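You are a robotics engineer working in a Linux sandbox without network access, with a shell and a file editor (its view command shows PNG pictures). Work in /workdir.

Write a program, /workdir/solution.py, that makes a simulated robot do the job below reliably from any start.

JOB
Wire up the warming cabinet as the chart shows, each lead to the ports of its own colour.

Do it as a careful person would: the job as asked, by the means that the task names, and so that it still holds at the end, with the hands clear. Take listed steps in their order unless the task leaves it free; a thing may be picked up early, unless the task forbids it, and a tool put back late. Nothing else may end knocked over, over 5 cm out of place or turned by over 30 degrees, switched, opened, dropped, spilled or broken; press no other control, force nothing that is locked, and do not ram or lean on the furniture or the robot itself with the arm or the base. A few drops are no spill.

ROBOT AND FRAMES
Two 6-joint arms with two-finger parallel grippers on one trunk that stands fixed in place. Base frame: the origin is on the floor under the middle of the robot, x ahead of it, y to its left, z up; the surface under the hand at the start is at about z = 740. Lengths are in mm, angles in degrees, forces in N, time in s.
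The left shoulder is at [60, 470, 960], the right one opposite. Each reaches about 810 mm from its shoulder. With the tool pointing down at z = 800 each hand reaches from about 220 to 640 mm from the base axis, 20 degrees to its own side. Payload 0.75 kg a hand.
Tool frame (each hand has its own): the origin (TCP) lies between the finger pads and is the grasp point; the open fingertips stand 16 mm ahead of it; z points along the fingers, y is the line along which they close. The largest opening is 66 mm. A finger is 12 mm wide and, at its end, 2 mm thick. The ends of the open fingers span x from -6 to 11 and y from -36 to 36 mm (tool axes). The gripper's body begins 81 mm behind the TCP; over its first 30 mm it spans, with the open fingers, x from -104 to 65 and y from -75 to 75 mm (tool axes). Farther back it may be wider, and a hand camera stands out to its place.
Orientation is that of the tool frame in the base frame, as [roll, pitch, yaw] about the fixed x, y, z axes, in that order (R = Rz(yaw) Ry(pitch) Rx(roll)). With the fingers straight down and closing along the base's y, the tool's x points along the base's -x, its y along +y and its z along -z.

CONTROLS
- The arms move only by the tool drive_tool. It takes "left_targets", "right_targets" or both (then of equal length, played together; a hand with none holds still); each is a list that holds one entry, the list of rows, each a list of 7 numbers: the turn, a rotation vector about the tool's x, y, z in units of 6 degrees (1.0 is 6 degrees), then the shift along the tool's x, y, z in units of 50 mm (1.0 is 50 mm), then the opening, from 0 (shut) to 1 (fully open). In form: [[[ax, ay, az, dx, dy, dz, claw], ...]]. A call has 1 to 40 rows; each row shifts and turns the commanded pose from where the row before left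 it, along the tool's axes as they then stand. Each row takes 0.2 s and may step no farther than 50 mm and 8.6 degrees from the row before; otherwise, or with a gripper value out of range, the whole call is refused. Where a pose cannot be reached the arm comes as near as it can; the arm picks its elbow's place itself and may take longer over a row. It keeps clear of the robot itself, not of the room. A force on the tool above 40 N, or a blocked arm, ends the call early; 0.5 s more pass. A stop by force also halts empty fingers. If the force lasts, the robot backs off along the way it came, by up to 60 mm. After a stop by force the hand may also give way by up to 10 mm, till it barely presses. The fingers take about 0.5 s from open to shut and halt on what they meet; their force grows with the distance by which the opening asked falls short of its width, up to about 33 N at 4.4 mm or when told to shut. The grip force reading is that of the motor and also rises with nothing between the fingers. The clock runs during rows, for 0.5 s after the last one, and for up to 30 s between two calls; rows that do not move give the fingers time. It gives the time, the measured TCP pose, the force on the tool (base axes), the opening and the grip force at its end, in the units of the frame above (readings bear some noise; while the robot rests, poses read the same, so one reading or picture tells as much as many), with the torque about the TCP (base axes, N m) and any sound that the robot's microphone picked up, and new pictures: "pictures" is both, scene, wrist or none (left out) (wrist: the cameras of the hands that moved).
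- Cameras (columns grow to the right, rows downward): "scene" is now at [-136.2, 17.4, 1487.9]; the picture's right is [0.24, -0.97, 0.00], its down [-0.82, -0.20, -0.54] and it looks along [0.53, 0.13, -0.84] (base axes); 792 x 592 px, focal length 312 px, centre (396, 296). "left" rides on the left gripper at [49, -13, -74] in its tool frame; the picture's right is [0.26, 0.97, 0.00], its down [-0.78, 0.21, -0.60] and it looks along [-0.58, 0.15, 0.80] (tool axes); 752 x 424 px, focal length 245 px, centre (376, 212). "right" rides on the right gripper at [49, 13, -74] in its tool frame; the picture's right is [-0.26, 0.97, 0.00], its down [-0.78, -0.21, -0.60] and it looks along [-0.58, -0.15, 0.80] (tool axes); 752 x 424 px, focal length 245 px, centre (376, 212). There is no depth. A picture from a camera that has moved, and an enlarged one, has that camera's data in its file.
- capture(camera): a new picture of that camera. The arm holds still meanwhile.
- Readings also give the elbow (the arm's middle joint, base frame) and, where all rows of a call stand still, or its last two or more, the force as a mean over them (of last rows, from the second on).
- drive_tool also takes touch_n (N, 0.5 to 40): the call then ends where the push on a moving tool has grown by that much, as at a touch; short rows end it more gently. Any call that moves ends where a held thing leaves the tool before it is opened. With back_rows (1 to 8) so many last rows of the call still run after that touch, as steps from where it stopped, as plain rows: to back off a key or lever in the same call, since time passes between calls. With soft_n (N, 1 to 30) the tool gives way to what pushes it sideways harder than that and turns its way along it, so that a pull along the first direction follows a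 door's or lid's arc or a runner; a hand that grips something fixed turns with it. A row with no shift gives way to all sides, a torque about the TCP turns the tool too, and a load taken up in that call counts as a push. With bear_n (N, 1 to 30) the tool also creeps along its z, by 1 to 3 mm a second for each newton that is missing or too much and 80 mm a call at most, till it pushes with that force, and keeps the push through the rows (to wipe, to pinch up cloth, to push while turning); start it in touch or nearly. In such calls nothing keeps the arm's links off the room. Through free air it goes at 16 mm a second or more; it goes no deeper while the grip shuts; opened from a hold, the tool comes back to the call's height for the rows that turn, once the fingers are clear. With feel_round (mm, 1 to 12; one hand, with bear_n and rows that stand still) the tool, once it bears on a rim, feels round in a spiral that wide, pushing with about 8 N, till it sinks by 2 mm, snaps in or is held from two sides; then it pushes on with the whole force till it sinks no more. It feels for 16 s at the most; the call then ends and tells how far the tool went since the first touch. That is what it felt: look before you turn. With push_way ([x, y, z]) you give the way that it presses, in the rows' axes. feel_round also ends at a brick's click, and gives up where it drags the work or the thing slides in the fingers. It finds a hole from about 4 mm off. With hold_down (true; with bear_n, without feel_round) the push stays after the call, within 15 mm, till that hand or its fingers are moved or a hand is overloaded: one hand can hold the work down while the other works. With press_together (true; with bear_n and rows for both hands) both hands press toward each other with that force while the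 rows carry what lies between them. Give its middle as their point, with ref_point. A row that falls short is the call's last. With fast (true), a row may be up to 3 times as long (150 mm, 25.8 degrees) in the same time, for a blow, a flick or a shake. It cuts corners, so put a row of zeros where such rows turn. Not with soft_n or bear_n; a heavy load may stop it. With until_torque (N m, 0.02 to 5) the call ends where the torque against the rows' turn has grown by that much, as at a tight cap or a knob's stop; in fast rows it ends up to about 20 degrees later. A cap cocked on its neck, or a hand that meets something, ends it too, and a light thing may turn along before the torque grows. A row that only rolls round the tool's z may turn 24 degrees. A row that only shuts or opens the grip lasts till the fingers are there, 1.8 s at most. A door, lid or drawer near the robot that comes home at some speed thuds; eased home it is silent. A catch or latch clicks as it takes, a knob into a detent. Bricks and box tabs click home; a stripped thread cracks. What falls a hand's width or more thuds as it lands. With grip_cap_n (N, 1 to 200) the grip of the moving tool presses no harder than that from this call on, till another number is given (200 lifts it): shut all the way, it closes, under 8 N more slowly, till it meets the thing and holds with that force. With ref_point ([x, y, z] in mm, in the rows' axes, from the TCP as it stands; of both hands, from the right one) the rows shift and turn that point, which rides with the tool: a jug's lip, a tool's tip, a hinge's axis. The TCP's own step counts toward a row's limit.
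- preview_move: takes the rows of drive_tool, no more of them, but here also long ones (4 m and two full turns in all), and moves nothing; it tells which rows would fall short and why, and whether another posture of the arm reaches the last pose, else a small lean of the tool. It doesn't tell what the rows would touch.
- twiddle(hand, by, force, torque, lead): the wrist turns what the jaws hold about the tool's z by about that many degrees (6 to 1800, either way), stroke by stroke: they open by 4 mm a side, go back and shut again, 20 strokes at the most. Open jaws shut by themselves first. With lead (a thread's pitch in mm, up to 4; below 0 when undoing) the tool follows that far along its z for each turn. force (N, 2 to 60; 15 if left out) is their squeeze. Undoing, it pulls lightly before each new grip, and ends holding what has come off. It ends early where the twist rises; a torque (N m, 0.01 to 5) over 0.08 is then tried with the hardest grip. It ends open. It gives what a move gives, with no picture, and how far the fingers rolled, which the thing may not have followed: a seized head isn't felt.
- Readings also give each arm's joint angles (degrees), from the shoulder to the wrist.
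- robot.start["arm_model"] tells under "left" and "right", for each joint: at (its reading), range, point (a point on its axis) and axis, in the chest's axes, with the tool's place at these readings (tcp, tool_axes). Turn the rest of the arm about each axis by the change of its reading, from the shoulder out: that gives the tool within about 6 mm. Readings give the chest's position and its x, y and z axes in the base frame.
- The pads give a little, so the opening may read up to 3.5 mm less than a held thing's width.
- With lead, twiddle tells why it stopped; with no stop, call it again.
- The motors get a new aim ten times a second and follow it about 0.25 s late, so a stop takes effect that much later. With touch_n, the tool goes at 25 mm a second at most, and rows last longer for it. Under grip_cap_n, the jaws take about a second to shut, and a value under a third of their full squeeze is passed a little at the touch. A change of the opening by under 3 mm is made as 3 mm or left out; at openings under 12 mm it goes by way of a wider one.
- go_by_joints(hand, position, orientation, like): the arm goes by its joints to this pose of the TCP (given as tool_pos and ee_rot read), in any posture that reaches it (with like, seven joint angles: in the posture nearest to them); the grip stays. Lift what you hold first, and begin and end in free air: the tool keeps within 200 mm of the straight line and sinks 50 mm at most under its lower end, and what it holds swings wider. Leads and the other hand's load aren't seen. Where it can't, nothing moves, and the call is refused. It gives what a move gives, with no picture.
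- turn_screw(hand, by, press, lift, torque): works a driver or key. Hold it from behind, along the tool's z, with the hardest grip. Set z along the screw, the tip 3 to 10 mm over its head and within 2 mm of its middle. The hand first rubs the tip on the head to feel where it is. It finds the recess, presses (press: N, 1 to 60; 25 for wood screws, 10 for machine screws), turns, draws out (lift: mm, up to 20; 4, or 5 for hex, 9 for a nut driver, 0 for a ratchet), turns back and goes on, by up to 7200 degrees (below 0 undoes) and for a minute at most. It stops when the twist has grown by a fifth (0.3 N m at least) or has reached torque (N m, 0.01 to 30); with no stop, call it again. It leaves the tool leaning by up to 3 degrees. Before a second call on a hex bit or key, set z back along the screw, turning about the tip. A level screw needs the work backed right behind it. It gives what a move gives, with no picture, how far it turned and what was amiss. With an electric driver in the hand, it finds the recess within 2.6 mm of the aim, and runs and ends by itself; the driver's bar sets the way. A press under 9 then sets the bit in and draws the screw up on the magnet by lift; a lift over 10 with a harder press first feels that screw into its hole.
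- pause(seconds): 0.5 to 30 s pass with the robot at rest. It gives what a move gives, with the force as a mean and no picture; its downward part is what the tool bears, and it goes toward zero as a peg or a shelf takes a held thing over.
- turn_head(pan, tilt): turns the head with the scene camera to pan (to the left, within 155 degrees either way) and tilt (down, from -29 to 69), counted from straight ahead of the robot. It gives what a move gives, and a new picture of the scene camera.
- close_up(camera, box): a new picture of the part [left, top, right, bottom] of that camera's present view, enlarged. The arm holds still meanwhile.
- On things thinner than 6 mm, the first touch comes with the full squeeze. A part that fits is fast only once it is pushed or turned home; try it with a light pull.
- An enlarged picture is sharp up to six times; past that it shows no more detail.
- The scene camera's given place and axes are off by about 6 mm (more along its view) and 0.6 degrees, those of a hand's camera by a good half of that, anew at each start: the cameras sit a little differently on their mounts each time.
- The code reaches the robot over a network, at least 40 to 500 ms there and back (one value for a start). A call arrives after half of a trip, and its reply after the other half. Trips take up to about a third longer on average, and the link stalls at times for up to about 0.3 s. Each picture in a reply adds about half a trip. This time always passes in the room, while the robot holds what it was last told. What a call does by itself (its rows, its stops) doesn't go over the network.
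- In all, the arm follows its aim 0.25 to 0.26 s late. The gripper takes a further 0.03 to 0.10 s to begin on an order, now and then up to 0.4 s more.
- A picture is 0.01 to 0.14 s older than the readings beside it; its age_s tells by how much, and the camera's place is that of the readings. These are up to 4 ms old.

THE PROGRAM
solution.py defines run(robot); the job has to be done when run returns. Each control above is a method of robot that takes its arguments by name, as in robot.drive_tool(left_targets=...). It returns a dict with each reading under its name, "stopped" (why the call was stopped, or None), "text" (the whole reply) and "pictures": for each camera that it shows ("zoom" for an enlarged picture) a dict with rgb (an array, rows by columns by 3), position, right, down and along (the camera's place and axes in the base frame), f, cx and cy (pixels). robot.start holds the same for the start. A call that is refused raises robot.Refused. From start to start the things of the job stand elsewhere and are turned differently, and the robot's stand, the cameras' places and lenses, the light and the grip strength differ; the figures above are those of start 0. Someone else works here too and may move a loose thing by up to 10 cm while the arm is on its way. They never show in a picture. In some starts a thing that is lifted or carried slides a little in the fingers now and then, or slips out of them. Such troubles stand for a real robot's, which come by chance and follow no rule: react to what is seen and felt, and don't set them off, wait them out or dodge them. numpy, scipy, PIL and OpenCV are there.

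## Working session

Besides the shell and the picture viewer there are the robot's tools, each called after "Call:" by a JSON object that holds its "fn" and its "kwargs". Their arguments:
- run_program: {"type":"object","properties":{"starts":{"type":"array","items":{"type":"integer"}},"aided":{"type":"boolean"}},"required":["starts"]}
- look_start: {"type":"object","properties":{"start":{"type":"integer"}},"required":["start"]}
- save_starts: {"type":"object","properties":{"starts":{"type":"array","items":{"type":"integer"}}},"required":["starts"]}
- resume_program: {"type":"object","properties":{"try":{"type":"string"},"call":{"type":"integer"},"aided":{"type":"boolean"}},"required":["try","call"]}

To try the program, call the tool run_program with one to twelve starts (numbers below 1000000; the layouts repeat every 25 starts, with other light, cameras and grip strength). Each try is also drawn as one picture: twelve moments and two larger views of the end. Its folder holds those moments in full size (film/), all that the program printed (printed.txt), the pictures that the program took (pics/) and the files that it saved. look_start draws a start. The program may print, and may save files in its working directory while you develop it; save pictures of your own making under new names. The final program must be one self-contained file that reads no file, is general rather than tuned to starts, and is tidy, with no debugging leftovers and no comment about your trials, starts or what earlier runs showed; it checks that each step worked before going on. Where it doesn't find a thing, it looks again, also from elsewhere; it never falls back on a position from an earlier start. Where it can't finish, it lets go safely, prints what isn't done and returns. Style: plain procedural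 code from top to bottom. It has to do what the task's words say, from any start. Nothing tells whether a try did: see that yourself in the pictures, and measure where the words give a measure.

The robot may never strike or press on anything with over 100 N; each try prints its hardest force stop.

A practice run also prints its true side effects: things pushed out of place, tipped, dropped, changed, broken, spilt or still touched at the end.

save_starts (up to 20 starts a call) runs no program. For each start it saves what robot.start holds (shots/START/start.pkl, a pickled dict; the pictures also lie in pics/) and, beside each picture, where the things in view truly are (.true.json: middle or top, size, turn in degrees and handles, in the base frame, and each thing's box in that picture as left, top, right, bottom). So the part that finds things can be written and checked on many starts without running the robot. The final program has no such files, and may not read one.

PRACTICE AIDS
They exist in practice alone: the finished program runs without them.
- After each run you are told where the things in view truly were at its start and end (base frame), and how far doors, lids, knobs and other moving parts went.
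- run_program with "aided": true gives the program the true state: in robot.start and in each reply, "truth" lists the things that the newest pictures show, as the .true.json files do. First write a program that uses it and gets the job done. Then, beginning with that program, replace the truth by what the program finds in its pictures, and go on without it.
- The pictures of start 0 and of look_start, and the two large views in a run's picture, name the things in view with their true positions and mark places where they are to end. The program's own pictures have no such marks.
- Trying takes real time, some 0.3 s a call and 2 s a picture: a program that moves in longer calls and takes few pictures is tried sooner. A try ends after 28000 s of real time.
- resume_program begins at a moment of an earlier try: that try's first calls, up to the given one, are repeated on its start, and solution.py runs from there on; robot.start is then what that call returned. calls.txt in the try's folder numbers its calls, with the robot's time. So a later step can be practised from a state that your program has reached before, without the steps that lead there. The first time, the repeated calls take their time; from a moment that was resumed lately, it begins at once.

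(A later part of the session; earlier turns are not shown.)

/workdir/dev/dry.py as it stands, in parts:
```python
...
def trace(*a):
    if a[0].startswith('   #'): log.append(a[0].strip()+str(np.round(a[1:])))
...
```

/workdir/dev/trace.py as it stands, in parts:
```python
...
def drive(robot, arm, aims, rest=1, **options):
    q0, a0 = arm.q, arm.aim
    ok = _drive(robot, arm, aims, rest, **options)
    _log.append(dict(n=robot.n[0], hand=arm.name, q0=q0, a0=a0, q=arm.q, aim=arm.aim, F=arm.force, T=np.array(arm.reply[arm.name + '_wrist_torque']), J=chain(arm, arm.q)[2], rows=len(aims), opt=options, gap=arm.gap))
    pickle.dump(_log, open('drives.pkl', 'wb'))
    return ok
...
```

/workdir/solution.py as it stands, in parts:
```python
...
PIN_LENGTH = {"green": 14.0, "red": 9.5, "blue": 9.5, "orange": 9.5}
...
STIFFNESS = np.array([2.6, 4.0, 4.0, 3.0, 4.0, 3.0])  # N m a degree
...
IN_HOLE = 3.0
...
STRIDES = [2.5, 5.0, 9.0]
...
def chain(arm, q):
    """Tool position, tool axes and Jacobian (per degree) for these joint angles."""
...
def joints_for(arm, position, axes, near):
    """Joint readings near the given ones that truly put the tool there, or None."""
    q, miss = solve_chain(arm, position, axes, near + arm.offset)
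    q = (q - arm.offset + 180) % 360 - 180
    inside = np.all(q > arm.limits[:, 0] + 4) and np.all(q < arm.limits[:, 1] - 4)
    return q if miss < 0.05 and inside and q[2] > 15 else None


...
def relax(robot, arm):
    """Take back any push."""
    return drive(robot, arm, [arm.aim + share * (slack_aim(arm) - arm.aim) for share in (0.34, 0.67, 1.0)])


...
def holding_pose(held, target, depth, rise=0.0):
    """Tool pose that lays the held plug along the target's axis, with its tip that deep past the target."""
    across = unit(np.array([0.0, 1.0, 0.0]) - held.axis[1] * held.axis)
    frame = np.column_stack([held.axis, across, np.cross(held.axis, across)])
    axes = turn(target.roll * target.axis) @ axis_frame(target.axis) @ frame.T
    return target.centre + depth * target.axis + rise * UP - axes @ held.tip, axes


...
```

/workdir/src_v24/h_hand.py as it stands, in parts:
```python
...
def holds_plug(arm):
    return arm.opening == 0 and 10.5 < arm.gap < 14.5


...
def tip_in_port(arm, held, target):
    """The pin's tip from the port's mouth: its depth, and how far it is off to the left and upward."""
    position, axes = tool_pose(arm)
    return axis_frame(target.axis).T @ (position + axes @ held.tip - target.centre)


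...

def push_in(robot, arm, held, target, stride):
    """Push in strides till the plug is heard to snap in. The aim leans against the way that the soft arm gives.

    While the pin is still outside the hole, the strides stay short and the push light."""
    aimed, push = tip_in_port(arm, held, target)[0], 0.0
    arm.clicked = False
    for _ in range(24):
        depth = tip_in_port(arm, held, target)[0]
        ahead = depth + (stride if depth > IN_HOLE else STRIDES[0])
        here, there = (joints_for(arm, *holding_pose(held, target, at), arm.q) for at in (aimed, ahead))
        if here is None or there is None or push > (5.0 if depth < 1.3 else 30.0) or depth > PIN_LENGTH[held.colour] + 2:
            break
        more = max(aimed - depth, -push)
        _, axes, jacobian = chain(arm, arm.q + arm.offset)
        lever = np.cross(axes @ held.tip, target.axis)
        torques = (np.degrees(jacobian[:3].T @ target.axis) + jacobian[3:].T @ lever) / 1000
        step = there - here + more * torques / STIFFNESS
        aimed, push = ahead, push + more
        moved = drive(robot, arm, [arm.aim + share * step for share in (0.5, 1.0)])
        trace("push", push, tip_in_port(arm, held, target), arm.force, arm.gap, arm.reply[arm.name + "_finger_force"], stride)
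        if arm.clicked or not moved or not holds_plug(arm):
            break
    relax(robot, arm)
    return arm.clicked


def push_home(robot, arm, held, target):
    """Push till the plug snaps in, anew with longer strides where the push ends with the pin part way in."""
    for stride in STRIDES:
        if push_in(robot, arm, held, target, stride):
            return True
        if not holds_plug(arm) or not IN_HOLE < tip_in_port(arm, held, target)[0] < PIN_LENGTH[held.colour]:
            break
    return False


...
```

```bash
cd /workdir && cat > dev/ps.py <<'EOF'
import sys,glob,re,numpy as np
def nums(l): return [float(x) for x in re.findall(r'-?\d+\.?\d*',l)]
for pat in sys.argv[1:]:
  for run in sorted(glob.glob(f'/workdir/runs/{pat}*'),key=lambda r:(r.split('/')[-1][:3],int(r.split('start')[1]))):
    try: L=open(run+'/trace.txt').read().split('\n')
    except: continue
    idx=[i for i,l in enumerate(L) if l.startswith('PLAN')]+[len(L)]
    out=[];G=[]
    for a,b in zip(idx,idx[1:]):
        B=L[a:b]; h=B[0].split()
        P=[nums(l) for l in B if l.startswith('push')]
        if not P: continue
        snap=any('snap' in l for l in B)
        out.append('%s%s t%s %.0f/%.1f%s'%(h[1][0],h[2],h[4],P[-1][0],P[-1][1],'' if snap else '!'))
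        if len(P[-1])>8: G.append((h[3][0],round(P[-1][8])))
    print(run.split('/')[-1][:3],run.split('start')[1],sorted(set(G))[::max(1,len(set(G))-1)],' | '.join(out))
EOF
python3 dev/ps.py 024 023 020
```

```text
024 26 [('l', 33), ('r', 33)] g4 t30 24/14.6 | b3 t30 18/9.3 | r1 t30 11/9.9 | o2 t30 13/9.6 | r0 t30 9/8.9 | b6 t30 17/10.1 | o5 t30 5/9.7
024 27 [('l', 33), ('r', 33)] b6 t40 4/6.5 | g4 t30 19/12.1 | r1 t30 9/9.9 | r0 t30 2/7.2 | o5 t30 16/9.4 | b3 t30 20/9.6 | o2 t30 17/9.6
024 28 [('l', 30), ('r', 30)] r0 t40 9/8.1 | g4 t30 12/13.7 | b6 t30 7/9.8 | o5 t30 11/10.1 | b3 t30 11/8.8 | o2 t30 13/8.1 | r1 t30 5/8.7
024 29 [('l', 28), ('r', 28)] g4 t30 16/13.9 | b6 t35 6/9.4 | r0 t30 15/13.2 | b3 t30 11/8.1 | o2 t30 13/7.4 | r1 t30 12/9.7 | o5 t30 8/9.2
024 30 [('l', 22), ('r', 23)] r0 t30 7/9.0 | g4 t30 15/14.4 | b3 t30 13/8.1 | o2 t30 13/9.7 | r1 t30 12/10.0 | o5 t30 12/11.0 | b6 t30 16/11.3
024 31 [('l', 32), ('r', 33)] g4 t30 10/12.9 | b3 t30 6/9.7 | o2 t30 19/9.8 | r1 t30 15/10.0 | b6 t30 15/10.6 | o5 t45 17/12.0! | r0 t35 20/11.7 | o5 t30 11/9.2
024 32 [('l', 32), ('r', 33)] g4 t30 18/13.2 | b3 t30 12/9.6 | o2 t30 8/9.7 | r1 t30 8/9.3 | r0 t30 12/9.5 | b6 t30 6/9.9 | o5 t30 17/9.9
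024 33 [('l', 32), ('r', 33)] g4 t30 5/14.0 | r0 t30 3/9.2 | o2 t30 13/7.9 | b6 t30 12/9.0 | r1 t30 10/9.9 | o5 t35 9/8.9 | b3 t30 8/8.2
024 34 [('l', 32), ('r', 32)] g4 t30 14/12.7 | r1 t30 13/10.2 | r0 t25 15/9.8 | b6 t30 16/9.8 | o5 t40 12/9.3 | b3 t30 13/9.1 | o2 t30 15/8.9
024 35 [('l', 26), ('r', 26)] g4 t30 13/14.7 | b3 t30 11/9.3 | b6 t30 11/9.7 | o5 t30 13/10.5 | r1 t30 15/8.5 | o2 t30 14/9.1 | r0 t30 6/8.5
024 36 [('l', 24), ('r', 24)] r0 t30 6/9.8 | g4 t30 10/13.8 | b3 t30 9/9.4 | o2 t30 11/8.6 | r1 t30 14/9.2 | b6 t30 10/9.8 | o5 t30 11/9.9
024 37 [('l', 33), ('r', 33)] g4 t30 11/14.3 | r0 t30 18/8.7 | b3 t30 11/9.3 | r1 t30 18/8.3 | o2 t30 15/9.3 | b6 t30 13/10.2 | o5 t35 10/10.4
023 12 [] g4 t30 15/14.2 | r0 t30 9/8.8 | b3 t30 18/8.6 | r1 t30 15/9.7 | o2 t30 7/7.3 | b6 t30 16/9.7 | o5 t35 8/7.6
023 14 [] r0 t30 17/13.7! | g4 t30 14/11.6 | b3 t30 13/9.7 | o2 t30 8/9.0 | r1 t30 8/10.2 | r0 t40 15/8.1 | b6 t45 10/9.8 | o5 t40 7/8.4
023 17 [] g4 t30 12/13.6 | b3 t30 15/9.9 | o2 t30 16/9.0 | r0 t30 16/10.1 | r1 t30 13/10.3 | o5 t45 8/7.6 | b6 t30 15/12.1
023 21 [] r0 t30 6/9.0 | g4 t30 14/14.0 | b6 t30 7/7.7 | o5 t30 9/8.5 | o2 t30 10/9.2 | b3 t30 17/8.3 | r1 t30 11/10.2
023 23 [] g4 t30 8/14.4 | b3 t30 9/8.6 | r1 t30 20/8.3 | r0 t30 14/9.0 | o2 t30 16/9.2 | b6 t45 8/9.4 | o5 t40 11/9.2
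023 24 [] g4 t30 21/13.3 | b3 t30 21/9.2 | o2 t30 13/8.1 | r1 t30 15/9.9 | r0 t30 19/9.9 | b6 t30 19/10.5 | o5 t30 6/9.2
020 1 [] r0 t45 20/11.2 | b3 t30 18/7.2 | g4 t30 15/12.9 | o2 t30 11/9.1 | r1 t25 8/9.3 | o5 t30 15/8.3 | b6 t30 11/9.3
020 3 [] r0 t40 9/9.1 | g4 t30 6/13.1 | o2 t30 11/7.9 | r1 t30 15/8.4 | b6 t30 4/8.6 | o5 t30 13/10.2 | b3 t30 13/8.4
020 5 [] r0 t30 11/7.8 | g4 t30 19/12.7 | b3 t30 17/8.9 | o2 t30 16/8.6 | r1 t30 13/8.9 | o5 t30 15/9.6 | b6 t30 6/8.8
020 7 [] g4 t30 16/15.0 | b3 t30 12/9.7 | o2 t30 12/10.1 | r1 t30 12/9.5 | r0 t30 6/8.5 | b6 t30 12/8.4 | o5 t30 13/9.8
020 8 [] g4 t30 18/13.4 | o5 t35 5/9.4 | r0 t30 7/8.3 | o2 t30 11/9.3 | b6 t30 12/9.1 | b3 t30 18/9.8 | r1 t30 15/9.2
020 9 [] g4 t30 15/12.4 | b3 t30 13/9.1 | o2 t30 12/9.3 | r1 t35 11/9.4 | r0 t25 9/7.3 | b6 t30 9/8.3 | o5 t30 13/10.2
020 10 [] g4 t30 14/13.7 | b3 t30 20/9.5 | b6 t30 15/9.6 | o5 t30 8/8.4 | o2 t30 15/8.9 | r1 t30 12/8.8 | r0 t30 7/9.0
020 11 [] r0 t30 8/9.0 | g4 t30 11/14.7 | b3 t30 17/9.4 | o2 t30 16/8.3 | r1 t30 9/9.7 | o5 t30 11/9.8 | b6 t30 9/9.2
```

```bash
cd /workdir && cat > dev/ps2.py <<'EOF'
import sys,glob,re,numpy as np
def nums(l): return [float(x) for x in re.findall(r'-?\d+\.?\d*',l)]
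rows=[]
for pat in sys.argv[1:]:
  for run in sorted(glob.glob(f'/workdir/runs/{pat}*'),key=lambda r:(r.split('/')[-1][:3],int(r.split('start')[1]))):
    try: L=open(run+'/trace.txt').read().split('\n')
    except: continue
    idx=[i for i,l in enumerate(L) if l.startswith('PLAN')]+[len(L)]
    for a,b in zip(idx,idx[1:]):
        B=L[a:b]; h=B[0].split()
        P=[nums(l) for l in B if l.startswith('push')]
        if len(P)<3: continue
        k=max(i for i,p in enumerate(P) if p[0]==0)
        P=P[k:]
        if len(P)<3: continue
        snap=any('snap' in l for l in B)
        pin=14 if h[1]=='green' else 9.5
        ref=[p for p in P if p[1]>2][0]
        rows.append((run[-11:],h[1],int(h[4]),P[-1][0],P[-1][1]-pin,P[-2][2],P[-2][3],P[-2][2]-ref[2],P[-2][3]-ref[3],snap,-P[-2][4]+P[0][4]))
import collections
R=np.array([r[2:] for r in rows],float)
print(len(R)); print('corr push vs |lat|',np.corrcoef(R[:,1],np.hypot(R[:,3],R[:,4]))[0,1],'vs dlat',np.corrcoef(R[:,1],np.hypot(R[:,5],R[:,6]))[0,1])
for lo,hi in ((0,8),(8,12),(12,15),(15,18),(18,30)):
    m=(R[:,1]>=lo)&(R[:,1]<hi); print(lo,hi,m.sum(),'over',np.round(np.percentile(R[m,2],[10,50,90,100]),1),'z',np.round(np.percentile(R[m,4],[10,50,90]),1),'dz',np.round(np.percentile(R[m,6],[10,50,90]),1),'|dy|',np.round(np.percentile(abs(R[m,5]),[50,90]),1),'dF',np.round(np.percentile(R[m,8],[10,50,90]),1))
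for r in rows:
    if r[4]>1.3: print([x if isinstance(x,(str,bool)) else round(x,1) for x in r])
EOF
python3 dev/ps2.py 02[0-4]; grep -A16 "^line -1.5" runs/024_start29/trace.txt | grep -B12 -A1 "\[13.2" | cut -c1-100
```

```text
push 0.00 [-0.19  0.21 -0.36] [-8.7  4.2  3.7] 12.40 27.90 2.50
push 0.87 [ 2.07 -0.09 -0.01] [-13.1   7.9   5.8] 12.60 27.90 2.50
push 1.11 [ 3.5  -0.25  0.07] [-18.1   8.7   7.6] 12.60 27.70 2.50
push 2.19 [ 4.01 -0.29  0.03] [-20.4   8.6   8.9] 12.60 28.40 2.50
push 4.17 [ 5.02  0.03 -0.07] [-22.3   8.4   9.8] 12.60 28.60 2.50
push 5.66 [ 5.63 -0.21 -0.52] [-26.2   8.9   9.5] 12.60 27.90 2.50
push 7.56 [ 6.13 -0.26 -0.89] [-28.3   9.    9.9] 12.60 28.10 2.50
push 9.56 [ 7.03 -0.08 -1.67] [-28.2   8.6   9.5] 12.60 28.50 2.50
push 11.16 [ 7.44 -0.22 -1.74] [-33.7  10.6   8.6] 12.60 28.30 2.50
push 13.25 [ 8.46 -0.32 -1.9 ] [-30.    7.1  10.5] 12.60 28.10 2.50
push 14.73 [10.9  -0.21 -1.87] [-31.7   7.9   8.2] 12.60 27.80 2.50
   #199 drive_tool 243.60 ['heard: snap'] 
push 14.78 [13.25 -0.17 -1.59] [-31.2   9.9   5.5] 12.60 28.10 2.50
RESULT red 0 TrueTraceback (most recent call last):
  File "/workdir/dev/ps2.py", line 18, in <module>
    ref=[p for p in P if p[1]>2][0]
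        ~~~~~~~~~~~~~~~~~~~~~~~~^^^
IndexError: list index out of range
```

```bash
cd /workdir && sed -i 's/ref=\[p for p in P if p\[1\]>2\]\[0\]/ref=([p for p in P if p[1]>2]+[P[0]])[0]/' dev/ps2.py && python3 dev/ps2.py 02[0-4]
```

```text
319
corr push vs |lat| 0.19517940997839356 vs dlat 0.3096356921619054
0 8 52 over [-2.3 -0.7  0.3  1.1] z [-0.8 -0.2  0.2] dz [-0.3 -0.1  0.1] |dy| [0.1 0.3] dF [ 3.6  7.8 11. ]
8 12 100 over [-1.4 -0.3  0.6  1. ] z [-0.9 -0.3  0.2] dz [-0.4 -0.1  0.1] |dy| [0.2 0.4] dF [ 8.2 10.9 14.8]
12 15 86 over [-1.4 -0.4  0.8  3.8] z [-1.2 -0.4  0.1] dz [-0.4 -0.1  0.2] |dy| [0.2 0.5] dF [10.  13.4 16.8]
15 18 59 over [-1.2 -0.2  1.   4.2] z [-1.2 -0.4  0.1] dz [-0.4 -0.1  0.1] |dy| [0.3 0.7] dF [11.6 15.9 21. ]
18 30 22 over [-1.3 -0.2  1.3  2.2] z [-1.8 -0.6  0. ] dz [-1.6 -0.2  0. ] |dy| [0.3 0.6] dF [14.8 18.8 24. ]
['/020_start1', 'red', 45, 19.6, 1.7, -0.1, -2.7, -0.3, -1.9, True, 20.9]
['021_start17', 'red', 30, 18.4, 1.3, 0.0, -1.5, 0.0, -1.2, True, 15.4]
['021_start17', 'blue', 30, 15.3, 3.6, 0.4, 0.4, 0.2, 0.5, True, 16.7]
['021_start17', 'orange', 35, 13.8, 1.6, 0.3, -2.3, 0.3, -1.7, True, 10.8]
['021_start22', 'blue', 30, 13.7, 1.7, -0.5, -1.9, -0.1, -1.5, True, 18.0]
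['023_start14', 'red', 30, 16.8, 4.2, 0.9, -1.1, 0.9, -0.6, False, 19.4]
['023_start17', 'blue', 30, 15.1, 2.6, 0.0, -1.5, -0.5, -1.9, True, 21.2]
['024_start29', 'red', 30, 14.8, 3.8, -0.2, -1.9, -0.1, -1.9, True, 23.0]
['024_start30', 'orange', 30, 12.1, 1.5, 0.1, -0.7, -0.1, -0.4, True, 15.8]
['024_start30', 'blue', 30, 16.1, 1.8, -0.0, -0.5, -0.1, 0.1, True, 12.7]
['024_start31', 'orange', 45, 16.8, 2.5, -0.4, -1.2, -0.2, -1.0, False, 21.4]
['024_start31', 'red', 35, 20.4, 2.2, 1.0, -0.9, 0.8, -0.3, True, 21.6]
```

```bash
cd /workdir && cat > dev/tr.py <<'EOF'
import sys,glob,re,numpy as np
def nums(l): return [float(x) for x in re.findall(r'-?\d+\.?\d*',l)]
for pat in sys.argv[1:]:
  for run in sorted(glob.glob(f'/workdir/runs/{pat}*'),key=lambda r:(r.split('/')[-1][:3],int(r.split('start')[1]))):
    try: L=open(run+'/trace.txt').read().split('\n')
    except: continue
    idx=[i for i,l in enumerate(L) if l.startswith('PLAN')]+[len(L)]
    for a,b in zip(idx,idx[1:]):
        B=L[a:b]; h=B[0].split()
        ly=[nums(l) for l in B if l.startswith('lying')]
        if ly and len(ly[-1])==9 and np.linalg.norm(np.subtract(ly[-1][:2],ly[-1][6:8]))>11: print(run[-11:],'L',a+1,h[1:3],'moved',np.round(np.subtract(ly[-1][:3],ly[-1][6:9]),1),ly[-1][5])
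        H=[]
        for l in B:
            if l.startswith('push'): break
            if l.startswith('held'): H.append(nums(l))
        if len(H)>1 and (np.linalg.norm(np.subtract(H[0][:3],H[1][:3]))>0.8 or abs(H[0][4]-H[1][4])>2): print(run[-11:],'L',a+1,h[1:3],'slid',H[0],H[1])
    for l in L:
        if l.startswith('   #') and 'snap' not in l and ('heard' in l or 'left the' in l or 'leaves' in l): print(run[-11:],l[:200])
EOF
python3 dev/tr.py 02[0-4] | cut -c1-220
```

```text
021_start13 L 116 ['blue', '6'] slid [6.19, 0.0, 13.14, 0.05, -34.52, 103.74] [6.88, 0.06, 11.27, 1.43, -34.13, 110.85]
021_start17 L 235 ['orange', '5'] slid [8.15, -0.09, 9.44, 1.5, -46.16, 139.08] [7.23, -0.25, 15.24, 5.87, -71.18, 34.89]
021_start21 L 254 ['red', '0'] moved [ 14.1  10.5 -25. ] 139.54
021_start21 L 258 ['red', '0'] moved [  9.9   7.3 -22.9] 93.4
021_start21 L 262 ['red', '0'] moved [ 16.3  11.5 -26.7] 135.36
021_start21 L 266 ['red', '0'] moved [ 14.4  10.7 -25.8] 142.57
021_start21 L 270 ['red', '0'] moved [ 11.8   8.6 -24.8] 122.09
021_start21 L 274 ['red', '0'] moved [ 10.2   7.5 -22.7] 107.78
021_start21 L 278 ['red', '0'] moved [ 15.4  10.3 -24.1] 119.93
021_start21 L 282 ['red', '0'] moved [  9.    6.3 -21. ] 104.34
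021_start21 L 286 ['red', '0'] moved [ 15.4  11.3 -26.3] 141.06
021_start21 L 290 ['red', '0'] moved [ 16.4  11.3 -26. ] 125.02
021_start21 L 294 ['red', '0'] moved [ 12.4   8.7 -24.2] 119.09
021_start21 L 298 ['red', '0'] moved [ 14.4   9.7 -25.7] 135.48
021_start21 L 302 ['red', '0'] moved [ 15.1  10.6 -24.1] 121.91
021_start21 L 306 ['red', '0'] moved [  9.    7.4 -24.2] 103.93
021_start21 L 310 ['red', '0'] moved [ 14.6  10.7 -26.4] 88.88
021_start21 L 314 ['red', '0'] moved [ 15.4  11.  -25.8] 98.44
021_start21 L 318 ['red', '0'] moved [ 11.9   8.3 -26.2] 98.84
021_start21 L 326 ['red', '0'] moved [ 14.6   9.4 -22.9] 120.19
021_start21 L 330 ['red', '0'] moved [ 16.1  11.5 -26.4] 123.36
021_start21 L 350 ['red', '0'] moved [ 10.7   8.3 -23. ] 118.42
021_start21 L 354 ['red', '0'] moved [ 15.1  10.3 -24.2] 111.79
021_start21 L 358 ['red', '0'] moved [ 14.9  11.6 -28.4] 112.67
021_start21 L 362 ['red', '0'] moved [  9.2   7.4 -23.3] 123.79
021_start21 L 389 ['red', '0'] moved [ 16.6  13.1 -29.3] 124.16
021_start21 L 393 ['red', '0'] moved [  9.9   7.8 -24.5] 111.92
022_start12 L 174 ['red', '1'] slid [8.33, 0.48, 11.77, -3.04, -35.33, 115.84] [7.06, 0.04, 10.9, -0.57, -29.33, 148.39]
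022_start12 L 367 ['blue', '3'] slid [4.47, 0.03, 11.24, 0.38, -40.01, 149.0] [5.72, -0.39, 11.07, 3.24, -43.83, 92.77]
022_start14 L 283 ['orange', '5'] moved [  3.6 -21.5  -8. ] 25.06
022_start14    #414 drive_tool 621.80 ['heard: pop'] 
022_start21 L 320 ['blue', '6'] slid [5.4, 0.05, 10.74, 0.34, -30.96, 137.14] [6.42, -0.14, 10.62, 1.78, -34.45, 114.39]
022_start24 L 255 ['blue', '3'] slid [6.99, -0.21, 13.05, -0.92, -45.37, 99.68] [6.6, 0.05, 10.8, -0.97, -40.21, 139.71]
022_start24 L 295 ['orange', '2'] moved [ 29.6  13.5 -25.9] 133.24
022_start24 L 420 ['orange', '2'] slid [3.39, 0.56, 14.19, -4.43, -47.07, 104.01] [2.49, 0.62, 14.89, -4.13, -45.34, 98.42]
022_start24    #573 drive_tool 754.90 ['heard: pop'] 
023_start12 L 255 ['blue', '6'] slid [7.6, -0.55, 12.99, 2.28, -34.81, 111.48] [7.75, -0.37, 12.0, 1.97, -33.81, 107.14]
023_start12 L 297 ['orange', '5'] slid [5.1, 0.0, 10.68, 0.92, -35.27, 149.37] [6.13, -0.31, 10.64, 2.71, -38.73, 110.24]
023_start23 L 326 ['orange', '5'] slid [5.28, -0.08, 9.85, -1.36, -44.11, 142.66] [6.74, -0.58, 10.49, 2.93, -44.35, 98.75]
023_start24 L 290 ['orange', '5'] slid [7.65, -0.21, 11.21, 1.96, -34.34, 117.27] [6.62, -0.03, 10.73, 0.4, -29.9, 153.26]
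```

```bash
cd /workdir && python3 - <<'EOF'
def sub(path, old, new):
    s = open(path).read()
    assert s.count(old) == 1, (path, old[:60], s.count(old))
    open(path, 'w').write(s.replace(old, new))
s = open('src/h_hand.py').read()
a = s.index('def push_in('); b = s.index('def push_home(')
s = s[:a] + '''def push_in(robot, arm, held, target, stride):
    """Push in strides till the plug is heard to snap in. The aim leans against the way that the soft arm gives.

    While the pin is still outside the hole, the strides stay short and the push light."""
    (aimed, _, level), push = tip_in_port(arm, held, target), 0.0
    arm.clicked = False
    for _ in range(24):
        depth, _, height = tip_in_port(arm, held, target)
        ahead, level = (depth + stride, level) if depth > IN_HOLE else (depth + STRIDES[0], height)
        here = joints_for(arm, *holding_pose(held, target, aimed), arm.q)
        there = joints_for(arm, *holding_pose(held, target, ahead, 1.5 * (level - height)), arm.q)
        too_hard = push > (5.0 if depth < 1.3 else 30.0)
        if here is None or there is None or too_hard or depth > PIN_LENGTH[held.colour] + 2:
            break
        more = max(aimed - depth, -push)
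        _, axes, jacobian = chain(arm, arm.q + arm.offset)
        lever = np.cross(axes @ held.tip, target.axis)
        torques = (np.degrees(jacobian[:3].T @ target.axis) + jacobian[3:].T @ lever) / 1000
        step = there - here + more * torques / STIFFNESS
        aimed, push = ahead, push + more
        moved = drive(robot, arm, [arm.aim + share * step for share in (0.5, 1.0)])
        trace("push", push, tip_in_port(arm, held, target), arm.force, arm.gap, arm.reply[arm.name + "_finger_force"], stride)
        if arm.clicked or not moved or not holds_plug(arm):
            break
    relax(robot, arm)
    return arm.clicked


''' + s[b:]
open('src/h_hand.py', 'w').write(s)
EOF
cat > dev/faults.py <<'EOF'

FAULTS = {1: ('drop', 6), 3: ('half', 0), 5: ('slide', 5), 7: ('drop', 2)}
_state = SimpleNamespace(plan=0, count=0, done=set())
_mp = move_plug
def move_plug(*a):
    _state.plan += 1; _state.count = 0
    return _mp(*a)
_st2 = stroke
def stroke(robot, arm, *a):
    kind, when = FAULTS.get(_state.plan, (None, 0))
    if kind in ('drop', 'slide') and holds_plug(arm) and _state.plan not in _state.done:
        _state.count += 1
        if _state.count > when:
            _state.done.add(_state.plan)
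            trace('FAULT', kind, 'call', robot.n[0])
            g = (30.0 if kind == 'drop' else 15.6) / 66
            n = 4 if kind == 'drop' else 1
            robot.drive_tool(**{arm.name + '_targets': [[[0, 0, 0, 0, 0, 0, g]] * n + [[0, 0, 0, 0, 0, 0, 0]] * 2]})
    return _st2(robot, arm, *a)
_pi = push_in
def push_in(robot, arm, held, target, stride):
    if FAULTS.get(_state.plan, (None, 0))[0] == 'half' and _state.plan not in _state.done:
        _state.done.add(_state.plan)
        trace('FAULT', 'half', 'call', robot.n[0])
        real = dict(PIN_LENGTH); PIN_LENGTH[held.colour] -= 8.0
        _pi(robot, arm, held, target, stride)
        PIN_LENGTH.update(real)
        return True
    return _pi(robot, arm, held, target, stride)
EOF
cat src/[a-z]_*.py dev/trace.py dev/faults.py > solution.py; python3 -c "import solution"
```

```text
(no output)
```

Call:
{"fn": "run_program", "kwargs": {"starts": [38,39,40,41,42,43]}}

```text
start 38: the program ran to its end; ended at 666 s after 530 calls; force stops 0; side effects: none; picture: runs/025_start38/film.png
truly, at the start (base frame, mm): red lead middle [296.0, 217.0, 743.0]; red plug middle [416.0, 251.0, 747.0], turned -114.0 degrees; red plug middle [350.0, 105.0, 747.0], turned -114.0 degrees; orange lead middle [248.0, -165.0, 741.0]; orange plug middle [371.0, 41.0, 747.0], turned -94.0 degrees; orange plug middle [338.0, -387.0, 747.0], turned -94.0 degrees; blue lead middle [321.0, -78.0, 743.0]; blue plug middle [438.0, 65.0, 747.0], turned -99.0 degrees; blue plug middle [387.0, -251.0, 747.0], turned -99.0 degrees; green lead middle [389.0, -140.0, 749.0]; green plug middle [420.0, -31.0, 747.0], turned -93.0 degrees
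truly, at the end (base frame, mm): red lead middle [386.0, 143.0, 760.0]; red plug middle [479.0, 220.0, 780.0], turned -89.0 degrees; red plug middle [479.0, 65.0, 780.0], turned -90.0 degrees; orange lead middle [341.0, -146.0, 755.0]; orange plug middle [479.0, 15.0, 780.0], turned -89.0 degrees; orange plug middle [480.0, -295.0, 780.0], turned -89.0 degrees; blue lead middle [389.0, -195.0, 757.0]; blue plug middle [480.0, -35.0, 780.0], turned -90.0 degrees; blue plug middle [480.0, -355.0, 780.0], turned -91.0 degrees; green lead middle [408.0, -170.0, 760.0]; green plug middle [481.0, -85.0, 780.0], turned -90.0 degrees
All plugs are home in the ports of their colour.

start 39: the program ran to its end; ended at 794 s after 609 calls; force stops 2, the hardest at 40 N; side effects: none; picture: runs/025_start39/film.png
truly, at the start (base frame, mm): red lead middle [283.0, 216.0, 743.0]; red plug middle [391.0, 278.0, 747.0], turned -100.0 degrees; red plug middle [363.0, 120.0, 747.0], turned -100.0 degrees; orange lead middle [302.0, -150.0, 742.0]; orange plug middle [399.0, 57.0, 747.0], turned -94.0 degrees; orange plug middle [411.0, -372.0, 747.0], turned -92.0 degrees; blue lead middle [305.0, -148.0, 745.0]; blue plug middle [401.0, 4.0, 747.0], turned -94.0 degrees; blue plug middle [399.0, -310.0, 747.0], turned -94.0 degrees; green lead middle [335.0, -169.0, 749.0]; green plug middle [367.0, -73.0, 747.0], turned -93.0 degrees; wiring chart middle [702.0, 148.0, 873.0], turned -87.0 degrees
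truly, at the end (base frame, mm): red lead middle [336.0, 142.0, 760.0]; red plug middle [428.0, 220.0, 780.0], turned -90.0 degrees; red plug middle [430.0, 65.0, 780.0], turned -89.0 degrees; orange lead middle [291.0, -136.0, 754.0]; orange plug middle [429.0, 15.0, 780.0], turned -91.0 degrees; orange plug middle [429.0, -295.0, 780.0], turned -91.0 degrees; blue lead middle [338.0, -193.0, 758.0]; blue plug middle [426.0, -34.0, 781.0], turned -92.0 degrees; blue plug middle [428.0, -355.0, 780.0], turned -90.0 degrees; green lead middle [360.0, -171.0, 760.0]; green plug middle [432.0, -85.0, 780.0], turned -90.0 degrees
Not done: no plug was seen to be home in these ports: blue

start 40: the program ran to its end; ended at 633 s after 510 calls; force stops 0; side effects: none; picture: runs/025_start40/film.png
truly, at the start (base frame, mm): red lead middle [372.0, 331.0, 743.0]; red plug middle [425.0, 443.0, 747.0], turned -66.0 degrees; red plug middle [492.0, 297.0, 747.0], turned -65.0 degrees; orange lead middle [348.0, -11.0, 742.0]; orange plug middle [470.0, 196.0, 747.0], turned -94.0 degrees; orange plug middle [439.0, -233.0, 747.0], turned -94.0 degrees; blue lead middle [353.0, -41.0, 743.0]; blue plug middle [441.0, 121.0, 747.0], turned -88.0 degrees; blue plug middle [451.0, -199.0, 747.0], turned -88.0 degrees; green lead middle [441.0, -24.0, 749.0]; green plug middle [487.0, 64.0, 747.0], turned -94.0 degrees
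truly, at the end (base frame, mm): red lead middle [436.0, 294.0, 760.0]; red plug middle [530.0, 370.0, 780.0], turned -90.0 degrees; red plug middle [529.0, 215.0, 780.0], turned -90.0 degrees; orange lead middle [390.0, 11.0, 754.0]; orange plug middle [528.0, 165.0, 780.0], turned -90.0 degrees; orange plug middle [528.0, -145.0, 780.0], turned -90.0 degrees; blue lead middle [439.0, -45.0, 755.0]; blue plug middle [529.0, 115.0, 779.0], turned -89.0 degrees; blue plug middle [529.0, -205.0, 779.0], turned -91.0 degrees; green lead middle [459.0, -21.0, 760.0]; green plug middle [531.0, 65.0, 779.0], turned -90.0 degrees
All plugs are home in the ports of their colour.

start 41: the program ran to its end; ended at 699 s after 510 calls; force stops 0; side effects: none; picture: runs/025_start41/film.png
truly, at the start (base frame, mm): red lead middle [369.0, 355.0, 743.0]; red plug middle [459.0, 441.0, 747.0], turned -86.0 degrees; red plug middle [469.0, 281.0, 747.0], turned -86.0 degrees; orange lead middle [292.0, -10.0, 743.0]; orange plug middle [374.0, 214.0, 747.0], turned -86.0 degrees; orange plug middle [414.0, -213.0, 747.0], turned -84.0 degrees; blue lead middle [269.0, 7.0, 743.0]; blue plug middle [393.0, 143.0, 747.0], turned -98.0 degrees; blue plug middle [335.0, -171.0, 747.0], turned -109.0 degrees; green lead middle [392.0, -32.0, 749.0]; green plug middle [436.0, 61.0, 747.0], turned -86.0 degrees; wiring chart middle [768.0, 244.0, 873.0], turned -101.0 degrees
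truly, at the end (base frame, mm): red lead middle [386.0, 292.0, 760.0]; red plug middle [480.0, 370.0, 780.0], turned -90.0 degrees; red plug middle [479.0, 215.0, 780.0], turned -90.0 degrees; orange lead middle [366.0, -26.0, 755.0]; orange plug middle [479.0, 165.0, 779.0], turned -90.0 degrees; orange plug middle [479.0, -145.0, 780.0], turned -89.0 degrees; blue lead middle [386.0, -42.0, 762.0]; blue plug middle [479.0, 115.0, 781.0], turned -90.0 degrees; blue plug middle [479.0, -205.0, 781.0], turned -91.0 degrees; green lead middle [409.0, -22.0, 760.0]; green plug middle [481.0, 65.0, 780.0], turned -89.0 degrees
All plugs are home in the ports of their colour.

start 42: the program ran to its end; ended at 741 s after 525 calls; force stops 0; side effects: none; picture: runs/025_start42/film.png
truly, at the start (base frame, mm): red lead middle [229.0, 167.0, 743.0]; red plug middle [332.0, 236.0, 747.0], turned -96.0 degrees; red plug middle [315.0, 77.0, 747.0], turned -96.0 degrees; orange lead middle [240.0, -198.0, 743.0]; orange plug middle [343.0, 23.0, 747.0], turned -84.0 degrees; orange plug middle [360.0, -406.0, 747.0], turned -90.0 degrees; blue lead middle [264.0, -175.0, 743.0]; blue plug middle [395.0, -43.0, 747.0], turned -105.0 degrees; blue plug middle [311.0, -352.0, 747.0], turned -105.0 degrees; green lead middle [332.0, -214.0, 749.0]; green plug middle [356.0, -110.0, 747.0], turned -89.0 degrees; wiring chart middle [708.0, 57.0, 873.0], turned -91.0 degrees
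truly, at the end (base frame, mm): red lead middle [336.0, 93.0, 760.0]; red plug middle [429.0, 170.0, 780.0], turned -90.0 degrees; red plug middle [430.0, 15.0, 780.0], turned -90.0 degrees; orange lead middle [293.0, -193.0, 754.0]; orange plug middle [430.0, -35.0, 780.0], turned -91.0 degrees; orange plug middle [429.0, -345.0, 780.0], turned -90.0 degrees; blue lead middle [340.0, -243.0, 756.0]; blue plug middle [429.0, -84.0, 779.0], turned -91.0 degrees; blue plug middle [429.0, -405.0, 780.0], turned -91.0 degrees; green lead middle [359.0, -221.0, 760.0]; green plug middle [431.0, -135.0, 780.0], turned -91.0 degrees
All plugs are home in the ports of their colour.

start 43: the program ran to its end; ended at 631 s after 506 calls; force stops 0; side effects: none; picture: runs/025_start43/film.png
truly, at the start (base frame, mm): red lead middle [274.0, 282.0, 743.0]; red plug middle [368.0, 364.0, 747.0], turned -89.0 degrees; red plug middle [371.0, 205.0, 747.0], turned -89.0 degrees; orange lead middle [285.0, -115.0, 742.0]; orange plug middle [388.0, 88.0, 747.0], turned -102.0 degrees; orange plug middle [360.0, -339.0, 747.0], turned -93.0 degrees; blue lead middle [271.0, -99.0, 744.0]; blue plug middle [384.0, 46.0, 747.0], turned -98.0 degrees; blue plug middle [344.0, -270.0, 747.0], turned -98.0 degrees; green lead middle [346.0, -95.0, 749.0]; green plug middle [391.0, 8.0, 747.0], turned -96.0 degrees; wiring chart middle [718.0, 85.0, 873.0], turned -91.0 degrees
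truly, at the end (base frame, mm): red lead middle [337.0, 193.0, 759.0]; red plug middle [430.0, 270.0, 780.0], turned -90.0 degrees; red plug middle [430.0, 115.0, 780.0], turned -90.0 degrees; orange lead middle [291.0, -90.0, 754.0]; orange plug middle [429.0, 65.0, 780.0], turned -89.0 degrees; orange plug middle [430.0, -245.0, 780.0], turned -90.0 degrees; blue lead middle [339.0, -143.0, 756.0]; blue plug middle [429.0, 15.0, 780.0], turned -90.0 degrees; blue plug middle [429.0, -304.0, 779.0], turned -91.0 degrees; green lead middle [359.0, -122.0, 761.0]; green plug middle [432.0, -35.0, 780.0], turned -90.0 degrees
All plugs are home in the ports of their colour.
```

```bash
cd /workdir && python3 dev/sum.py s 025 | cut -c1-420; grep -n "FAULT\|^seat\|#" runs/025_start39/trace.txt | grep -v snap | cut -c1-170
```

```text
025_start38 11 plans; green4@55:L58(r t30 s0 FAIL looks0 lines0) red0@82:L76(l t30 s15 ok looks1 lines2) green4@207:L185(r t40 s0 FAIL looks0 lines0) green4@277:L241(r t30 s15 FAIL looks0 lines0) blue3@338:L287(r t30 s0 bench ok looks0 lines0)  seats 15 maxgap 6.5
025_start39 11 plans; red0@55:L55(l t30 s0 FAIL looks0 lines0) green4@81:L72(r t30 s0 ok looks2 lines2) red1@223:L193(l t30 s0 FAIL looks0 lines0) red1@285:L241(l t40 s0 FAIL looks0 lines0) red1@308:L252(l t30 s-15 ok looks1 lines1) orange5@353:L290(r t40 s0 bench ok looks0 lines0) orange5@428:L350(r t30 s-15 ok looks1 lines1) ["#518 drive_tool 682.20 ['stopped in row ", "#524 drive_tool 689.50 ['stopped in row "] se
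025_start40 10 plans; green4@64:L56(l t30 s0 FAIL looks0 lines0) orange2@216:L185(l t30 s0 FAIL looks0 lines0) green4@285:L239(l t40 s0 FAIL looks0 lines0) orange2@353:L291(l t30 s15 ok looks1 lines2) green4@395:L327(l t30 s-15 ok looks1 lines1)  seats 15 maxgap 6.6
025_start41 10 plans; red0@55:L53(l t45 s0 FAIL looks0 lines0) red1@211:L182(l t30 s0 FAIL looks0 lines0) blue6@276:L233(r t30 s0 FAIL looks0 lines0)  seats 15 maxgap 7.1
025_start42 10 plans; green4@59:L56(r t30 s0 FAIL looks0 lines0) red1@217:L186(l t30 s0 FAIL looks0 lines0) red1@293:L246(l t40 s0 FAIL looks0 lines0)  seats 15 maxgap 7.0
025_start43 10 plans; green4@55:L54(r t30 s0 FAIL looks0 lines0) blue3@202:L175(l t30 s0 FAIL looks0 lines0) red1@268:L227(l t30 s0 FAIL looks0 lines0)  seats 15 maxgap 6.2
70:FAULT drop call 70
147:FAULT half call 162
207:FAULT slide call 237
250:FAULT drop call 297
386:seat True 106.52 1.32 196.63 0.89 [422.53 222.37 776.92] [-0.13  1.28]
388:seat True 107.38 -0.42 198.57 0.88 [425.32  66.7  777.86] [ 1.39 -0.12]
390:seat True 106.95 -0.27 181.24 0.89 [425.46  17.09 779.11] [-0.8   3.37]
392:seat True 106.40 5.52 196.95 0.88 [421.12 -28.37 780.81] [0.26 0.36]
394:seat True 119.76 5.62 207.46 0.81 [420.84 -28.23 781.02] [ 0.24 -0.24]
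424:   #518 drive_tool 682.20 ['stopped in row 3 (right hand): the force on the tool passed its limit at 40 N (the readings are from after the stop); the commanded pose i
429:   #524 drive_tool 689.50 ['stopped in row 3 (right hand): the force on the tool passed its limit at 40 N (the readings are from after the stop); the commanded pose i
432:seat True 106.28 0.02 196.38 0.88 [427.59 -78.25 780.73] [0.51 0.29]
434:seat True 105.72 0.45 205.63 0.90 [ 430.33 -288.4   781.06] [0.56 1.13]
436:seat True 106.44 1.52 216.96 0.88 [ 430.4  -348.38  780.87] [0.42 1.32]
438:seat True 107.08 1.34 194.98 0.89 [422.63 222.44 776.61] [-0.1   1.27]
440:seat True 106.12 -0.39 194.37 0.88 [425.5   66.67 778.11] [ 1.38 -0.35]
442:seat True 107.49 0.37 195.83 0.88 [425.86  17.12 777.98] [-0.28  0.94]
444:seat True 106.43 2.54 197.23 0.87 [422.92 -27.45 782.16] [-1.26 -2.49]
446:seat True 118.76 2.30 222.28 0.80 [422.85 -27.68 782.24] [-1.28 -3.69]
448:seat True 107.39 -0.03 203.20 0.88 [427.43 -78.15 780.74] [0.52 0.56]
450:seat True 106.25 0.43 200.54 0.90 [ 430.39 -288.22  780.97] [0.55 1.25]
452:seat True 105.81 1.53 211.76 0.89 [ 430.03 -348.27  781.12] [0.41 1.27]
454:seat True 106.90 1.32 192.88 0.89 [422.73 222.41 776.83] [-0.08  1.33]
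456:seat True 106.97 -0.37 188.34 0.89 [425.72  66.93 777.59] [ 1.51 -0.22]
458:seat True 107.55 0.35 195.33 0.88 [425.85  17.22 777.87] [-0.29  0.97]
460:seat True 106.93 2.53 189.73 0.87 [422.88 -27.53 782.06] [-1.2  -2.45]
462:seat True 118.40 2.29 221.52 0.80 [422.57 -27.59 782.14] [-1.27 -3.7 ]
464:seat True 106.86 0.01 190.68 0.88 [427.48 -78.31 780.81] [0.53 0.35]
466:seat True 105.67 0.45 206.05 0.90 [ 430.38 -288.17  780.82] [0.56 1.09]
468:seat True 105.30 1.52 215.86 0.88 [ 430.2  -348.41  780.97] [0.4  1.31]
```

```bash
cd /workdir && sed -n 394,431p runs/025_start39/trace.txt | cut -c1-130; for s in 38 40 41 42 43; do echo == $s; awk '/^seat True/{ if ($4>2.4) f=1 } f&&/^(push|grasp|seat)/{print; n++} n>16{exit}' runs/025_start$s/trace.txt | cut -c1-100 | grep -v "^seat" | tail -4; done
```

```text
seat True 119.76 5.62 207.46 0.81 [420.84 -28.23 781.02] [ 0.24 -0.24]
settle [0.06 0.43 3.35]
settle [-1.38  2.67  2.18]
settle [-0.34  0.63  1.65]
settle [-0.36 -0.05  2.5 ]
settle [-1.48 -0.45  1.97]
settle [-1.25  0.09  2.08]
settle [-0.73  0.83  2.6 ]
grasp 12.60 [ 7.2 12.7  0.5]
push 0.00 [ 3.79 -0.75  0.01] [ 8.5 15.9 -0.7] 12.60 32.40 2.50
push 2.60 [ 3.89 -0.7   0.02] [ 6.6 15.3 -0.5] 12.60 32.00 2.50
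push 4.99 [ 3.89 -0.74  0.01] [0.4 8.1 0.3] 12.60 31.70 2.50
push 7.50 [ 3.86 -0.72  0.04] [ 1.  13.  -0.8] 12.60 32.00 2.50
push 10.03 [ 3.98 -0.61 -0.01] [-6.5  4.1 -0.5] 12.60 32.00 2.50
push 12.40 [ 3.86 -0.65  0.05] [-8.2  0.9 -1.3] 12.60 31.70 2.50
push 15.02 [ 3.97 -0.65  0.05] [-6.3 10.5 -0.9] 12.60 32.40 2.50
push 17.42 [ 4.37 -0.56 -0.04] [-9.3 10.4 -1. ] 12.60 31.20 2.50
push 19.51 [ 4.34 -0.54 -0.02] [-14.3   4.3  -0.7] 12.60 31.80 2.50
push 22.05 [ 4.34 -0.55 -0.01] [-13.2  12.2  -1.7] 12.60 32.30 2.50
push 24.54 [ 4.52 -0.53  0.05] [-19.4   3.7  -2.8] 12.60 32.00 2.50
push 26.86 [ 4.82 -0.24  0.15] [-16.   10.8  -2.6] 12.60 32.40 2.50
push 29.06 [ 4.91 -0.07  0.31] [-25.6  -2.2  -3.6] 12.60 31.80 2.50
push 31.48 [ 5.   -0.07  0.41] [-24.    3.   -2.1] 12.60 32.20 2.50
push 0.00 [ 5.07 -0.25  0.43] [ -9.2 -13.4   0.7] 12.50 31.80 5.00
push 5.03 [ 5.16 -0.1   0.4 ] [-8.1  0.4 -0.3] 12.50 31.90 5.00
push 9.94 [ 5.24 -0.14  0.37] [-15.2  -4.7   0.8] 12.50 32.20 5.00
push 14.86 [ 5.17 -0.2   0.21] [-18.5  -3.9   0.7] 12.50 31.90 5.00
push 19.93 [ 5.28 -0.11  0.22] [-25.8  -9.2  -0.5] 12.50 32.40 5.00
push 24.82 [ 5.78 -0.15  0.22] [-32.  -13.2  -1.3] 12.50 32.00 5.00
push 29.32 [5.86 0.07 0.27] [-34.9 -14.3  -2.8] 12.50 32.20 5.00
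   #518 drive_tool 682.20 ['stopped in row 3 (right hand): the force on the tool passed its limit at 40 N (the readings are from a
push 34.24 [ 5.74 -0.39  0.45] [2.9 4.7 0. ] 12.50 32.10 5.00
push 0.00 [ 5.94 -0.11  0.25] [-19.2 -21.4   5.1] 12.50 32.60 9.00
push 8.80 [ 6.06 -0.06  0.2 ] [-24.5 -18.2   4.8] 12.50 32.40 9.00
push 17.67 [6.37 0.02 0.  ] [-29.   -6.6   4.9] 12.50 32.00 9.00
   #524 drive_tool 689.50 ['stopped in row 3 (right hand): the force on the tool passed its limit at 40 N (the readings are from a
push 26.37 [ 6.14 -0.29  0.15] [ 3.2  5.5 -0.3] 12.50 32.10 9.00
view 49 call 534
== 38
push 10.84 [5.9  0.05 0.01] [-19.7  -1.9   0.4] 12.10 31.10 2.50
push 12.11 [6.4  0.07 0.14] [-22.4  -2.3   2.4] 12.10 30.70 2.50
push 14.11 [7.02 0.22 0.05] [-24.7  -3.4   4.5] 12.10 30.60 2.50
push 15.99 [9.12 0.03 0.46] [-24.2  -5.    0.4] 12.10 30.40 2.50
== 40
push 8.68 [ 4.41  0.57 -0.25] [-29.2 -12.1   8.2] 12.50 32.70 2.50
push 10.99 [ 4.83  0.59 -0.17] [-30.2  -9.4   8.9] 12.50 32.40 2.50
push 13.07 [6.28 0.55 0.07] [-27.7  -9.9   4. ] 12.50 32.90 2.50
push 14.12 [8.36 0.6  0.26] [-27.5  -8.3   3.9] 12.50 33.50 2.50
== 41
push 9.66 [3.54 0.01 0.92] [-12.5   1.9   0.5] 12.50 33.00 2.50
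push 11.36 [3.64 0.01 0.92] [-15.5   5.2   0.2] 12.50 33.00 2.50
push 13.76 [4.53 0.02 1.31] [-19.3   6.   -0.4] 12.50 33.10 2.50
push 15.36 [6.87 0.17 2.61] [-21.8   7.7  -5.1] 12.50 33.00 2.50
== 42
push 9.31 [ 3.76  1.23 -0.34] [-19.9 -11.4   4.3] 12.60 28.10 2.50
push 11.20 [ 3.96  1.29 -0.33] [-23.2 -13.7   6.4] 12.60 27.60 2.50
push 13.50 [ 4.58  1.2  -0.16] [-27.6 -16.5   4.1] 12.60 28.00 2.50
push 15.38 [ 8.23  1.1  -0.15] [-20.   -8.3   1.5] 12.60 28.20 2.50
== 43
push 6.82 [ 5.13 -0.12 -0.64] [-22.2  -5.2  11.4] 12.50 33.40 2.50
push 8.21 [ 5.33 -0.09 -0.74] [-28.3  -9.2  10.5] 12.50 33.30 2.50
push 10.51 [ 5.59 -0.02 -0.93] [-25.7  -5.9   8.8] 12.50 33.10 2.50
push 12.75 [ 7.8  -0.3  -0.22] [-19.9  -6.5   2.2] 12.50 32.80 2.50
```

```bash
cd /workdir && python3 dev/ps2.py 025 | cut -c1-150; python3 dev/ps.py 025 | cut -c1-200; for s in 38 40 41 42 43; do grep -A14 "FAULT slide" runs/025_start$s/trace.txt | cut -c1-90 | head -3; done
```

```text
41
corr push vs |lat| 0.2278810139684393 vs dlat 0.45058600047592506
0 8 11 over [-5.8 -1.5 -0.1  0.2] z [-0.4 -0.2 -0. ] dz [-0.1  0.   0.1] |dy| [0.2 0.3] dF [ 3.6  9.1 13.1]
8 12 10 over [-2.7 -0.8 -0.2  0.1] z [-0.8 -0.2  0.2] dz [-0.2 -0.   0.2] |dy| [0.1 0.2] dF [ 7.7 10.3 11.4]
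12 15 9 over [-2.5 -0.2  0.7  0.8] z [-0.7 -0.4  0.2] dz [-0.4 -0.1  0.1] |dy| [0.2 0.3] dF [ 9.5 13.1 14.6]
15 18 7 over [-1.8 -0.4  0.9  1.1] z [-0.7 -0.2  0.6] dz [-0.3 -0.1  0.9] |dy| [0.3 0.5] dF [ 6.1 14.  17.4]
18 30 4 over [-2.8 -1.   0.7  1.2] z [-0.4 -0.1  0.2] dz [-0.4 -0.2 -0.1] |dy| [0.2 0.7] dF [ 5.9 12.  18.8]
025 38 [('l', 31), ('r', 31)] r0 t30 8/9.0 | b6 t30 6/3.7! | o5 t30 5/9.1 | r1 t30 14/10.2 | g4 t30 10/12.3 | o2 t30 20/9.1 | b3 t40 16/9.1
025 39 [('l', 32), ('r', 32)] g4 t30 14/13.8 | b3 t30 9/4.2! | o2 t30 9/9.6 | r0 t40 8/7.9 | r1 t30 20/10.7 | b6 t45 10/7.1 | o5 t30 26/6.1
025 40 [('l', 33), ('r', 33)] r0 t30 5/9.4 | b6 t30 6/3.7! | o5 t30 14/8.9 | r1 t30 9/9.0 | b3 t30 11/8.4 | o2 t30 9/7.7 | g4 t30 14/8.4
025 41 [('l', 33), ('r', 33)] g4 t30 14/13.7 | b3 t30 2/4.0! | o2 t30 8/9.3 | o5 t30 8/9.0 | r1 t40 8/8.8 | r0 t35 14/10.1 | b6 t40 15/6.9
025 42 [('l', 28), ('r', 28)] r0 t30 18/7.9 | b3 t30 2/3.9! | o2 t30 13/10.2 | g4 t40 17/13.0 | o5 t30 11/8.9 | b6 t30 7/8.0 | r1 t30 15/8.2
025 43 [('l', 32), ('r', 34)] r0 t35 6/9.7 | b6 t30 2/4.0! | o5 t30 16/10.2 | o2 t30 17/9.4 | r1 t40 13/10.0 | g4 t30 16/15.1 | b3 t30 13/7.8
FAULT slide call 222
RESULT green 4 False
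PLAN red 1 left 30 0 0 3.00 0.94 [ 60.11  18.51 105.55 -34.75  41.45  70.82] port 185 [348
FAULT slide call 230
RESULT orange 2 False
PLAN red 1 left 30 0 0 3.00 0.43 [ 32.57  19.96 103.31 -35.4   47.63  85.15] port 185 [510
FAULT slide call 225
RESULT red 1 False
PLAN orange 5 right 30 0 0 3.00 0.33 [ 43.81  12.86 114.65 -35.29  34.69  65.39] port 185 
FAULT slide call 231
RESULT red 1 False
PLAN green 4 right 40 0 0 3.00 3.20 [ 63.07  24.53 100.08 -47.94  58.99 106.9 ] port 185 [
FAULT slide call 216
RESULT blue 3 False
PLAN orange 2 left 30 0 0 3.00 0.32 [ 56.38  20.98 101.13 -29.62  36.52  63.43] port 185 [
```

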